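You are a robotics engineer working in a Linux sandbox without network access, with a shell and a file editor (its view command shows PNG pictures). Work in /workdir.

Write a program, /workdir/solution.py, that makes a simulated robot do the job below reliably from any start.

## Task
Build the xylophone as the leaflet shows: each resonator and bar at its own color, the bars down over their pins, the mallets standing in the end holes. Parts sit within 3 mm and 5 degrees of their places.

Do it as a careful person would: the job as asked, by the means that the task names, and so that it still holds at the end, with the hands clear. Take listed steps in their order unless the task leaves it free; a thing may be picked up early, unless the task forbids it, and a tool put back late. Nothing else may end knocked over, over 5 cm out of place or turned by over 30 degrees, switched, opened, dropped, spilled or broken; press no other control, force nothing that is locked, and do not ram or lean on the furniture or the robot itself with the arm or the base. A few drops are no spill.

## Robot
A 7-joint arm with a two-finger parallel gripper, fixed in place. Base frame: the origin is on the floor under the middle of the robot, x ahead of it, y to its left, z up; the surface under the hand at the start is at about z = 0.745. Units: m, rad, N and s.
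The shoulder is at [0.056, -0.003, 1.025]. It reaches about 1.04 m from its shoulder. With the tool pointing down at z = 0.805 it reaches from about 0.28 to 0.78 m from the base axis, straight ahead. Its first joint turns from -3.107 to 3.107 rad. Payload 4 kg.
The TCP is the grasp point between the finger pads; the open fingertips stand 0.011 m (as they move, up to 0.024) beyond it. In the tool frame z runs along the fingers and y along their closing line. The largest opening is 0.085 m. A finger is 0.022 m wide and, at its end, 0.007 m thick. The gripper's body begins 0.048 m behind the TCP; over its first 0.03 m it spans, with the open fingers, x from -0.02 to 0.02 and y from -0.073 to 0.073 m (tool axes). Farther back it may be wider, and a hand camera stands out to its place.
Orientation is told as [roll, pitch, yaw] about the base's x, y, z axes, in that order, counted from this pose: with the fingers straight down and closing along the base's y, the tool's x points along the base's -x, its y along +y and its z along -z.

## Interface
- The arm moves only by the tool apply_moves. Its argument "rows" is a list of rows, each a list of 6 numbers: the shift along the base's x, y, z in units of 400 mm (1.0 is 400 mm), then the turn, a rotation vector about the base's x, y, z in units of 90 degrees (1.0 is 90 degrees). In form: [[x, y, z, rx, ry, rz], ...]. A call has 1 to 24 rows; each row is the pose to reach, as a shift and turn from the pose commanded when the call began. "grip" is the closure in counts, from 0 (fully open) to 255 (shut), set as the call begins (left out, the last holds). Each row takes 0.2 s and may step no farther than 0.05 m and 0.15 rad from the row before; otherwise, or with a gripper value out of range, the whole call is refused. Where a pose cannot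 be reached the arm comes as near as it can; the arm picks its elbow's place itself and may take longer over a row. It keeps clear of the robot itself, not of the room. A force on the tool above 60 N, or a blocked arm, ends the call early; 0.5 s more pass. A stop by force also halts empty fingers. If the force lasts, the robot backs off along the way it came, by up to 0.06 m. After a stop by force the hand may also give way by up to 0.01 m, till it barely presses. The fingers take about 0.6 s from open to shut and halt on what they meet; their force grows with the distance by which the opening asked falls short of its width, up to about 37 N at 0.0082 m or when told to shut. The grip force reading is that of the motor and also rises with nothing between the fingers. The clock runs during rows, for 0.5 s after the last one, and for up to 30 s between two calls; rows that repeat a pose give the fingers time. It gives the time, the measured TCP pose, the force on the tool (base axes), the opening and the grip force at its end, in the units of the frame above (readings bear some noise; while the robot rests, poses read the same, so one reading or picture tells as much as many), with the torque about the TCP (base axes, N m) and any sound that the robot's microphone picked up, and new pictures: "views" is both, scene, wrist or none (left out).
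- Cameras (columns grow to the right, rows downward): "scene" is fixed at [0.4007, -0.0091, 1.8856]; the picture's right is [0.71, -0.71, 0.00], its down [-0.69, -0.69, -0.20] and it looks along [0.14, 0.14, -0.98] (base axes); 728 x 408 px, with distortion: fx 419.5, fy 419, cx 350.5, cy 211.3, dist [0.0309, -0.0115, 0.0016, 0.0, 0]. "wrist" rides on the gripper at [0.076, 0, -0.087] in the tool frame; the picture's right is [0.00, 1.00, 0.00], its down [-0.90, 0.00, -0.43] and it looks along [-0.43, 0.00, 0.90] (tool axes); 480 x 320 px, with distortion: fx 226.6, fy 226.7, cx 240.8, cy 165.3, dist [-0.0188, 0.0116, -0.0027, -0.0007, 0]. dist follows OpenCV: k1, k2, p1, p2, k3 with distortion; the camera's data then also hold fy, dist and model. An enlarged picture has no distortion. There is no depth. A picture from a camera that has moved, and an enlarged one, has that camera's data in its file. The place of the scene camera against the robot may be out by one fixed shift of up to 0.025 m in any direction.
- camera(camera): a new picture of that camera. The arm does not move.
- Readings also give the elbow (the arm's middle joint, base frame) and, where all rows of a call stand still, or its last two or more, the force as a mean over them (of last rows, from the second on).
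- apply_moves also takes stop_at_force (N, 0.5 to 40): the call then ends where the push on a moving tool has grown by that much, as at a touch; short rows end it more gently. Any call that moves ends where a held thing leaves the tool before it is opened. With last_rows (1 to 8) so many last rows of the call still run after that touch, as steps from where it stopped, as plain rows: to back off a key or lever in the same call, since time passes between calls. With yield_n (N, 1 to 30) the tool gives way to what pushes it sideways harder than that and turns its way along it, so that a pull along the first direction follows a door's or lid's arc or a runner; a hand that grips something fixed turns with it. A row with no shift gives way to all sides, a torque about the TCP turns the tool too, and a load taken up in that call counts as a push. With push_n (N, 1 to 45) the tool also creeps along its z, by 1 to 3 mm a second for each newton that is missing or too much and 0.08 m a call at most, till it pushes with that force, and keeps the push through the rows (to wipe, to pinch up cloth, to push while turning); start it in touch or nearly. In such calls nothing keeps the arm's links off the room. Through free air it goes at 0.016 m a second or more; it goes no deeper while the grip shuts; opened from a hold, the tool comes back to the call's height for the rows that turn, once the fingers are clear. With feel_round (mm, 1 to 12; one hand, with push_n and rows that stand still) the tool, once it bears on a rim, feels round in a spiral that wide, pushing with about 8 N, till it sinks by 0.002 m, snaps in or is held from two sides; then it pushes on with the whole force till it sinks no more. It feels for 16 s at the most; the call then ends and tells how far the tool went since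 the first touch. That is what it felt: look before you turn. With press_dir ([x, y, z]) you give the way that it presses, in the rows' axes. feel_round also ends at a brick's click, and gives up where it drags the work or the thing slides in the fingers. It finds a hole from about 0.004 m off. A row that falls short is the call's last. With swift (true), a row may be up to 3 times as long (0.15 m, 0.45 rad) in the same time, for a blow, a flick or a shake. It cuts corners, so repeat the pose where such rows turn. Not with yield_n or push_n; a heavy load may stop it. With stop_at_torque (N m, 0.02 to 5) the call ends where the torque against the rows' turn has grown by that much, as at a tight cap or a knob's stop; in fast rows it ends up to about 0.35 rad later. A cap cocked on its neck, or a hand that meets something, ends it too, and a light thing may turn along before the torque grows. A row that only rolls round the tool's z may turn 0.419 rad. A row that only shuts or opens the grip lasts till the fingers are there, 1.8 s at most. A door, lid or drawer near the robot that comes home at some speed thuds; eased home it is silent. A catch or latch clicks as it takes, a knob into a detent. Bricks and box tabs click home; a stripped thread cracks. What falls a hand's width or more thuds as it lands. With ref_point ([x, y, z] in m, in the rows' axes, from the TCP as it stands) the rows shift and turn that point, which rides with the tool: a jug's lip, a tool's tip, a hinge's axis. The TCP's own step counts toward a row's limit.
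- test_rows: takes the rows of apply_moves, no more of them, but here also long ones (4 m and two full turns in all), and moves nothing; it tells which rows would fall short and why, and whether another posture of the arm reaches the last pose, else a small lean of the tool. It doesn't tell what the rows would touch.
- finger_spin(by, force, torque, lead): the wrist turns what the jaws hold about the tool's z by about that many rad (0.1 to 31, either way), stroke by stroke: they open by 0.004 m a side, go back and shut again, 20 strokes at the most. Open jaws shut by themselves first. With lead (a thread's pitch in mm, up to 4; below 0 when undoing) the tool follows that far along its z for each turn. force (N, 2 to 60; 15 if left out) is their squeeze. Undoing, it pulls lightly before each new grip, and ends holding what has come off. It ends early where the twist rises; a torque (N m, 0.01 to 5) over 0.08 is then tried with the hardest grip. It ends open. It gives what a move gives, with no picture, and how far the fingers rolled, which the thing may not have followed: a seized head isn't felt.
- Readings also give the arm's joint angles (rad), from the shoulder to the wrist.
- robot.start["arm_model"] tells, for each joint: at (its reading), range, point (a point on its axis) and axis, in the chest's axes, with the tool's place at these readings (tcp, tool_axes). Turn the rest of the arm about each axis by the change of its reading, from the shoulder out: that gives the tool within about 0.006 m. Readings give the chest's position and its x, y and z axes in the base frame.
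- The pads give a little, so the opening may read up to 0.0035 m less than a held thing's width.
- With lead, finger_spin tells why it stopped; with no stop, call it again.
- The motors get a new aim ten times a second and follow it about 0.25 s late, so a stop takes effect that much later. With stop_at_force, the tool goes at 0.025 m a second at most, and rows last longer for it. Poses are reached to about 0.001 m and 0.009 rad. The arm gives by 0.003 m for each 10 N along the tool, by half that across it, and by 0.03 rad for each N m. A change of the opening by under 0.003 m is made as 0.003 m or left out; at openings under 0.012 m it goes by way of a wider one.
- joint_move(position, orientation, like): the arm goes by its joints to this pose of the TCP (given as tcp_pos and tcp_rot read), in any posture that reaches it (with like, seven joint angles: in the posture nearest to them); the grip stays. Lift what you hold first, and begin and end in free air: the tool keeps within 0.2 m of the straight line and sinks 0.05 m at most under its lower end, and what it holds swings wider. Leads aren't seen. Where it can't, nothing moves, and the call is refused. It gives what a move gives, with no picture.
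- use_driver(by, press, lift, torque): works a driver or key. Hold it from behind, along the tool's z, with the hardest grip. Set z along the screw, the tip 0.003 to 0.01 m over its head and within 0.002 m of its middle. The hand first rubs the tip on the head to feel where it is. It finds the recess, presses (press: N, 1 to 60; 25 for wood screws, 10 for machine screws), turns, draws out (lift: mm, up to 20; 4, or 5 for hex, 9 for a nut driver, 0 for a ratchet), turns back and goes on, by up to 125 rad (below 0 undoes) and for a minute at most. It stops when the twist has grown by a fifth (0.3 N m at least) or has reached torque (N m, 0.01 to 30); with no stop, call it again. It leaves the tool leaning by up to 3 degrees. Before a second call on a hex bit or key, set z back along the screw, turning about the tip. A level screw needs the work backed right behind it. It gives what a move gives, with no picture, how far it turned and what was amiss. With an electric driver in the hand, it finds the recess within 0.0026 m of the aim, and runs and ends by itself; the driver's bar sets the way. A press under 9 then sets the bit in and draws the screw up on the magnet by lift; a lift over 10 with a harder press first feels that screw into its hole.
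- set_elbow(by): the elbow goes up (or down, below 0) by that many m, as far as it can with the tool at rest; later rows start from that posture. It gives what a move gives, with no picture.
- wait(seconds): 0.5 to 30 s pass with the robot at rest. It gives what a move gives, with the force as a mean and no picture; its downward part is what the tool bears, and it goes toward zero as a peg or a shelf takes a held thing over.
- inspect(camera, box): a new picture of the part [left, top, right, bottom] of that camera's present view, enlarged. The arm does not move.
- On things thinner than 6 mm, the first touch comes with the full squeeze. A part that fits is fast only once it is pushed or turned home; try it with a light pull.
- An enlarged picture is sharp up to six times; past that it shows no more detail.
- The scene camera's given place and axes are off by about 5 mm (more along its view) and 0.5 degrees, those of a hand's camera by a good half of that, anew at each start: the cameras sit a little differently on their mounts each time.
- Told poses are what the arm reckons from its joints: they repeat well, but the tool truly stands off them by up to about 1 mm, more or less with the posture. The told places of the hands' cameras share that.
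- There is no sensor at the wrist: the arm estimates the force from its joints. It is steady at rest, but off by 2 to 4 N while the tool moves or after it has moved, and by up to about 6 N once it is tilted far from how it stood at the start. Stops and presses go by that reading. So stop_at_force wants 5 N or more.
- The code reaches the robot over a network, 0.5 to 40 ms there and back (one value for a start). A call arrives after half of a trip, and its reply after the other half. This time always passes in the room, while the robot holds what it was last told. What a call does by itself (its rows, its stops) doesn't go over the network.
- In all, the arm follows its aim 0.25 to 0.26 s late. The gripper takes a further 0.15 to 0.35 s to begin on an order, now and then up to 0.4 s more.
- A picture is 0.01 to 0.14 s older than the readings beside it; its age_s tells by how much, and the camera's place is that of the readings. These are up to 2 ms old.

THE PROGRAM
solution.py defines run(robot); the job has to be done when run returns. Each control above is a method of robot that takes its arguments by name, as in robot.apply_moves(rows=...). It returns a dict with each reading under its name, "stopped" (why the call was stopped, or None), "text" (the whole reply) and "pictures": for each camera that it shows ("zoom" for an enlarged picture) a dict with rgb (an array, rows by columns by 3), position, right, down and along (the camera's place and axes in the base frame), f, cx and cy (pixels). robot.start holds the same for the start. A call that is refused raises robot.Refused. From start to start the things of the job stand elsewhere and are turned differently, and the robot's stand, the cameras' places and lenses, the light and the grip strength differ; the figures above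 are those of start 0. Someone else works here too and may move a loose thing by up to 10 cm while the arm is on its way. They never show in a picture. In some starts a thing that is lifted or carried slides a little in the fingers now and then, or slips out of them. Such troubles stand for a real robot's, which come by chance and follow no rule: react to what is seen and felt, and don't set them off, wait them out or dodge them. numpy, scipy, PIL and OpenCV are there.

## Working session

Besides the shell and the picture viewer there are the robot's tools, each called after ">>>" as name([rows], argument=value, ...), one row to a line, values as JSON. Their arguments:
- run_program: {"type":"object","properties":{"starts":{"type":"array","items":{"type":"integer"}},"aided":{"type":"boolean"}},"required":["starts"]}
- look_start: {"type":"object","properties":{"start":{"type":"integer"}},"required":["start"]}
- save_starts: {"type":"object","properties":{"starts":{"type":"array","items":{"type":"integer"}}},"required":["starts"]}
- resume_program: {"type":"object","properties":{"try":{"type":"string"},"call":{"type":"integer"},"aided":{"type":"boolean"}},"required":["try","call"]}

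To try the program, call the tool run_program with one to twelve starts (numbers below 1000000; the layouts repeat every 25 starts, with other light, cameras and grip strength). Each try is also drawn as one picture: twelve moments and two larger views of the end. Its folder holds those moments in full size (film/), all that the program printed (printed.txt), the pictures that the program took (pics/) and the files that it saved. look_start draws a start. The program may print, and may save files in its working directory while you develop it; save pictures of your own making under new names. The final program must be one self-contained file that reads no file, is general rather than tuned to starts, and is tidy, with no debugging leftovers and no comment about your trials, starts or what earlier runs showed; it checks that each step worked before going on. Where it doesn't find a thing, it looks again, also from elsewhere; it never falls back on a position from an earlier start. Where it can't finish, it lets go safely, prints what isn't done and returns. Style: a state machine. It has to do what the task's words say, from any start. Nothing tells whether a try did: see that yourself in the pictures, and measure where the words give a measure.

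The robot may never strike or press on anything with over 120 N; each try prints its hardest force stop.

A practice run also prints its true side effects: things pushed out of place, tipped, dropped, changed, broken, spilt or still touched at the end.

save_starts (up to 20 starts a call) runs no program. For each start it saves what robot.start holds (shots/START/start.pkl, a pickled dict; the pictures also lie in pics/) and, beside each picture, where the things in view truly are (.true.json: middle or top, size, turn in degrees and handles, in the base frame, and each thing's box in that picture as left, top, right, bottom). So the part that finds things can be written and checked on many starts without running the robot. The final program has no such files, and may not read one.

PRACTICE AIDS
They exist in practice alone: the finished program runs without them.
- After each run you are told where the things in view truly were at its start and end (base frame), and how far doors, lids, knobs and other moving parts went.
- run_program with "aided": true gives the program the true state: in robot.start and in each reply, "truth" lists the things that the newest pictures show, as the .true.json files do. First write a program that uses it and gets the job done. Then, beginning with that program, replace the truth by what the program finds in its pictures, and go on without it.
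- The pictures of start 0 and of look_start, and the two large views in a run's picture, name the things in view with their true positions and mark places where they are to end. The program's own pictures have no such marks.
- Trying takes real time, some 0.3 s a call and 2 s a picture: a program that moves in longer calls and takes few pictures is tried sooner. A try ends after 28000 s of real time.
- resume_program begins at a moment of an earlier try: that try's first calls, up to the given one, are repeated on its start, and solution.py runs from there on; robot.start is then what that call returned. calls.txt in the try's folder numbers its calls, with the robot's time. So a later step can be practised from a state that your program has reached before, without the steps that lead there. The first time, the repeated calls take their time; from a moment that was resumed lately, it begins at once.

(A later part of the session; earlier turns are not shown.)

View /workdir/pics/ev.png

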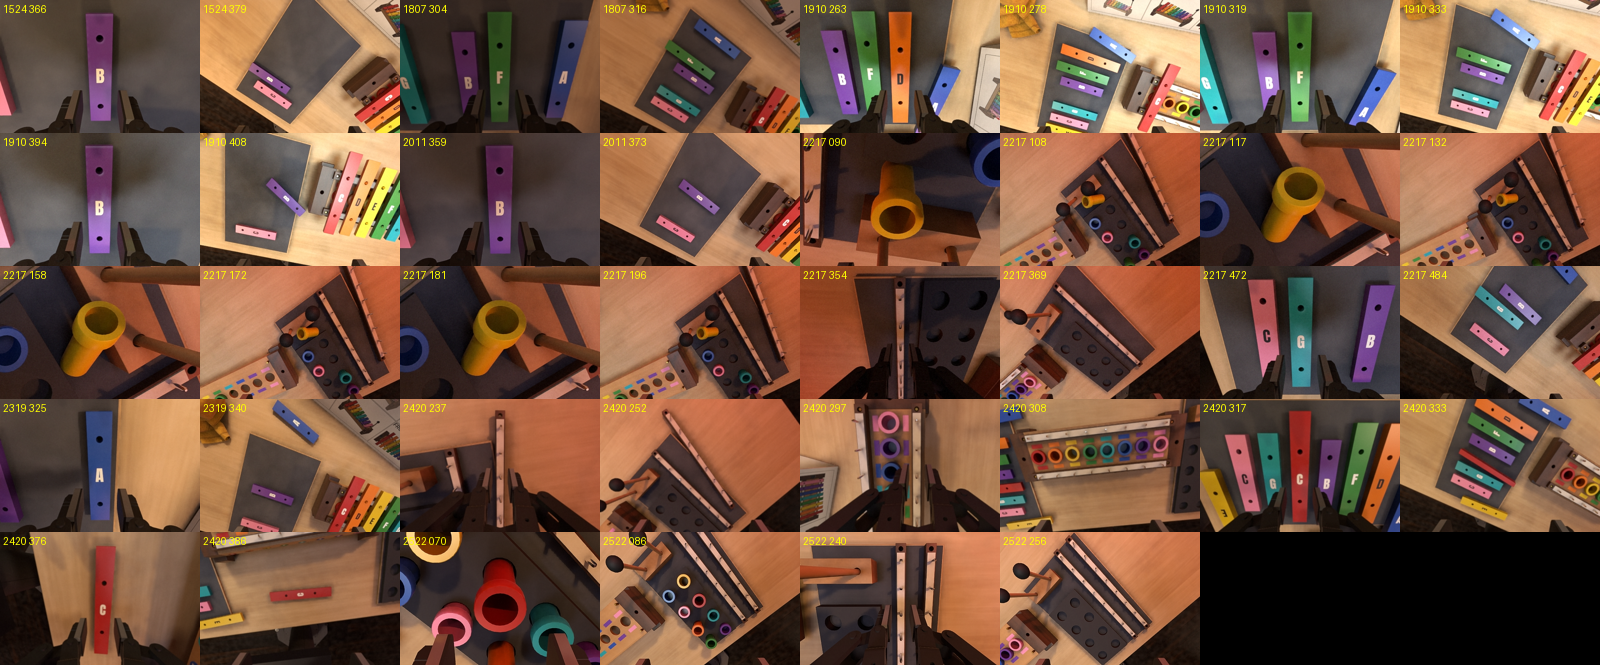

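```bash
cd /workdir; cmp solution.py runs/052_start2623/solution.py && cmp solution.py dev/final_052.py && echo same; grep -nE "^(import|from) " solution.py; grep -nE "open\(|truth|pickle|#D" solution.py | wc -l; tail -8 solution.py
```

```text
same
7:from dataclasses import dataclass, replace
8:from enum import Enum, auto
9:from functools import cached_property, lru_cache
10:from itertools import product
12:import cv2
13:import numpy as np
14:from scipy.ndimage import gaussian_filter1d
15:from scipy.optimize import least_squares
16:from scipy.spatial import cKDTree
17:from scipy.spatial.transform import Rotation
0
        return State.END


def run(robot):
    builder = Builder(robot)
    builder.run()
    undone = [part.name for part in builder.scene.loose]
    print("Not mounted: " + ", ".join(undone) if undone else "The xylophone is built.")
```

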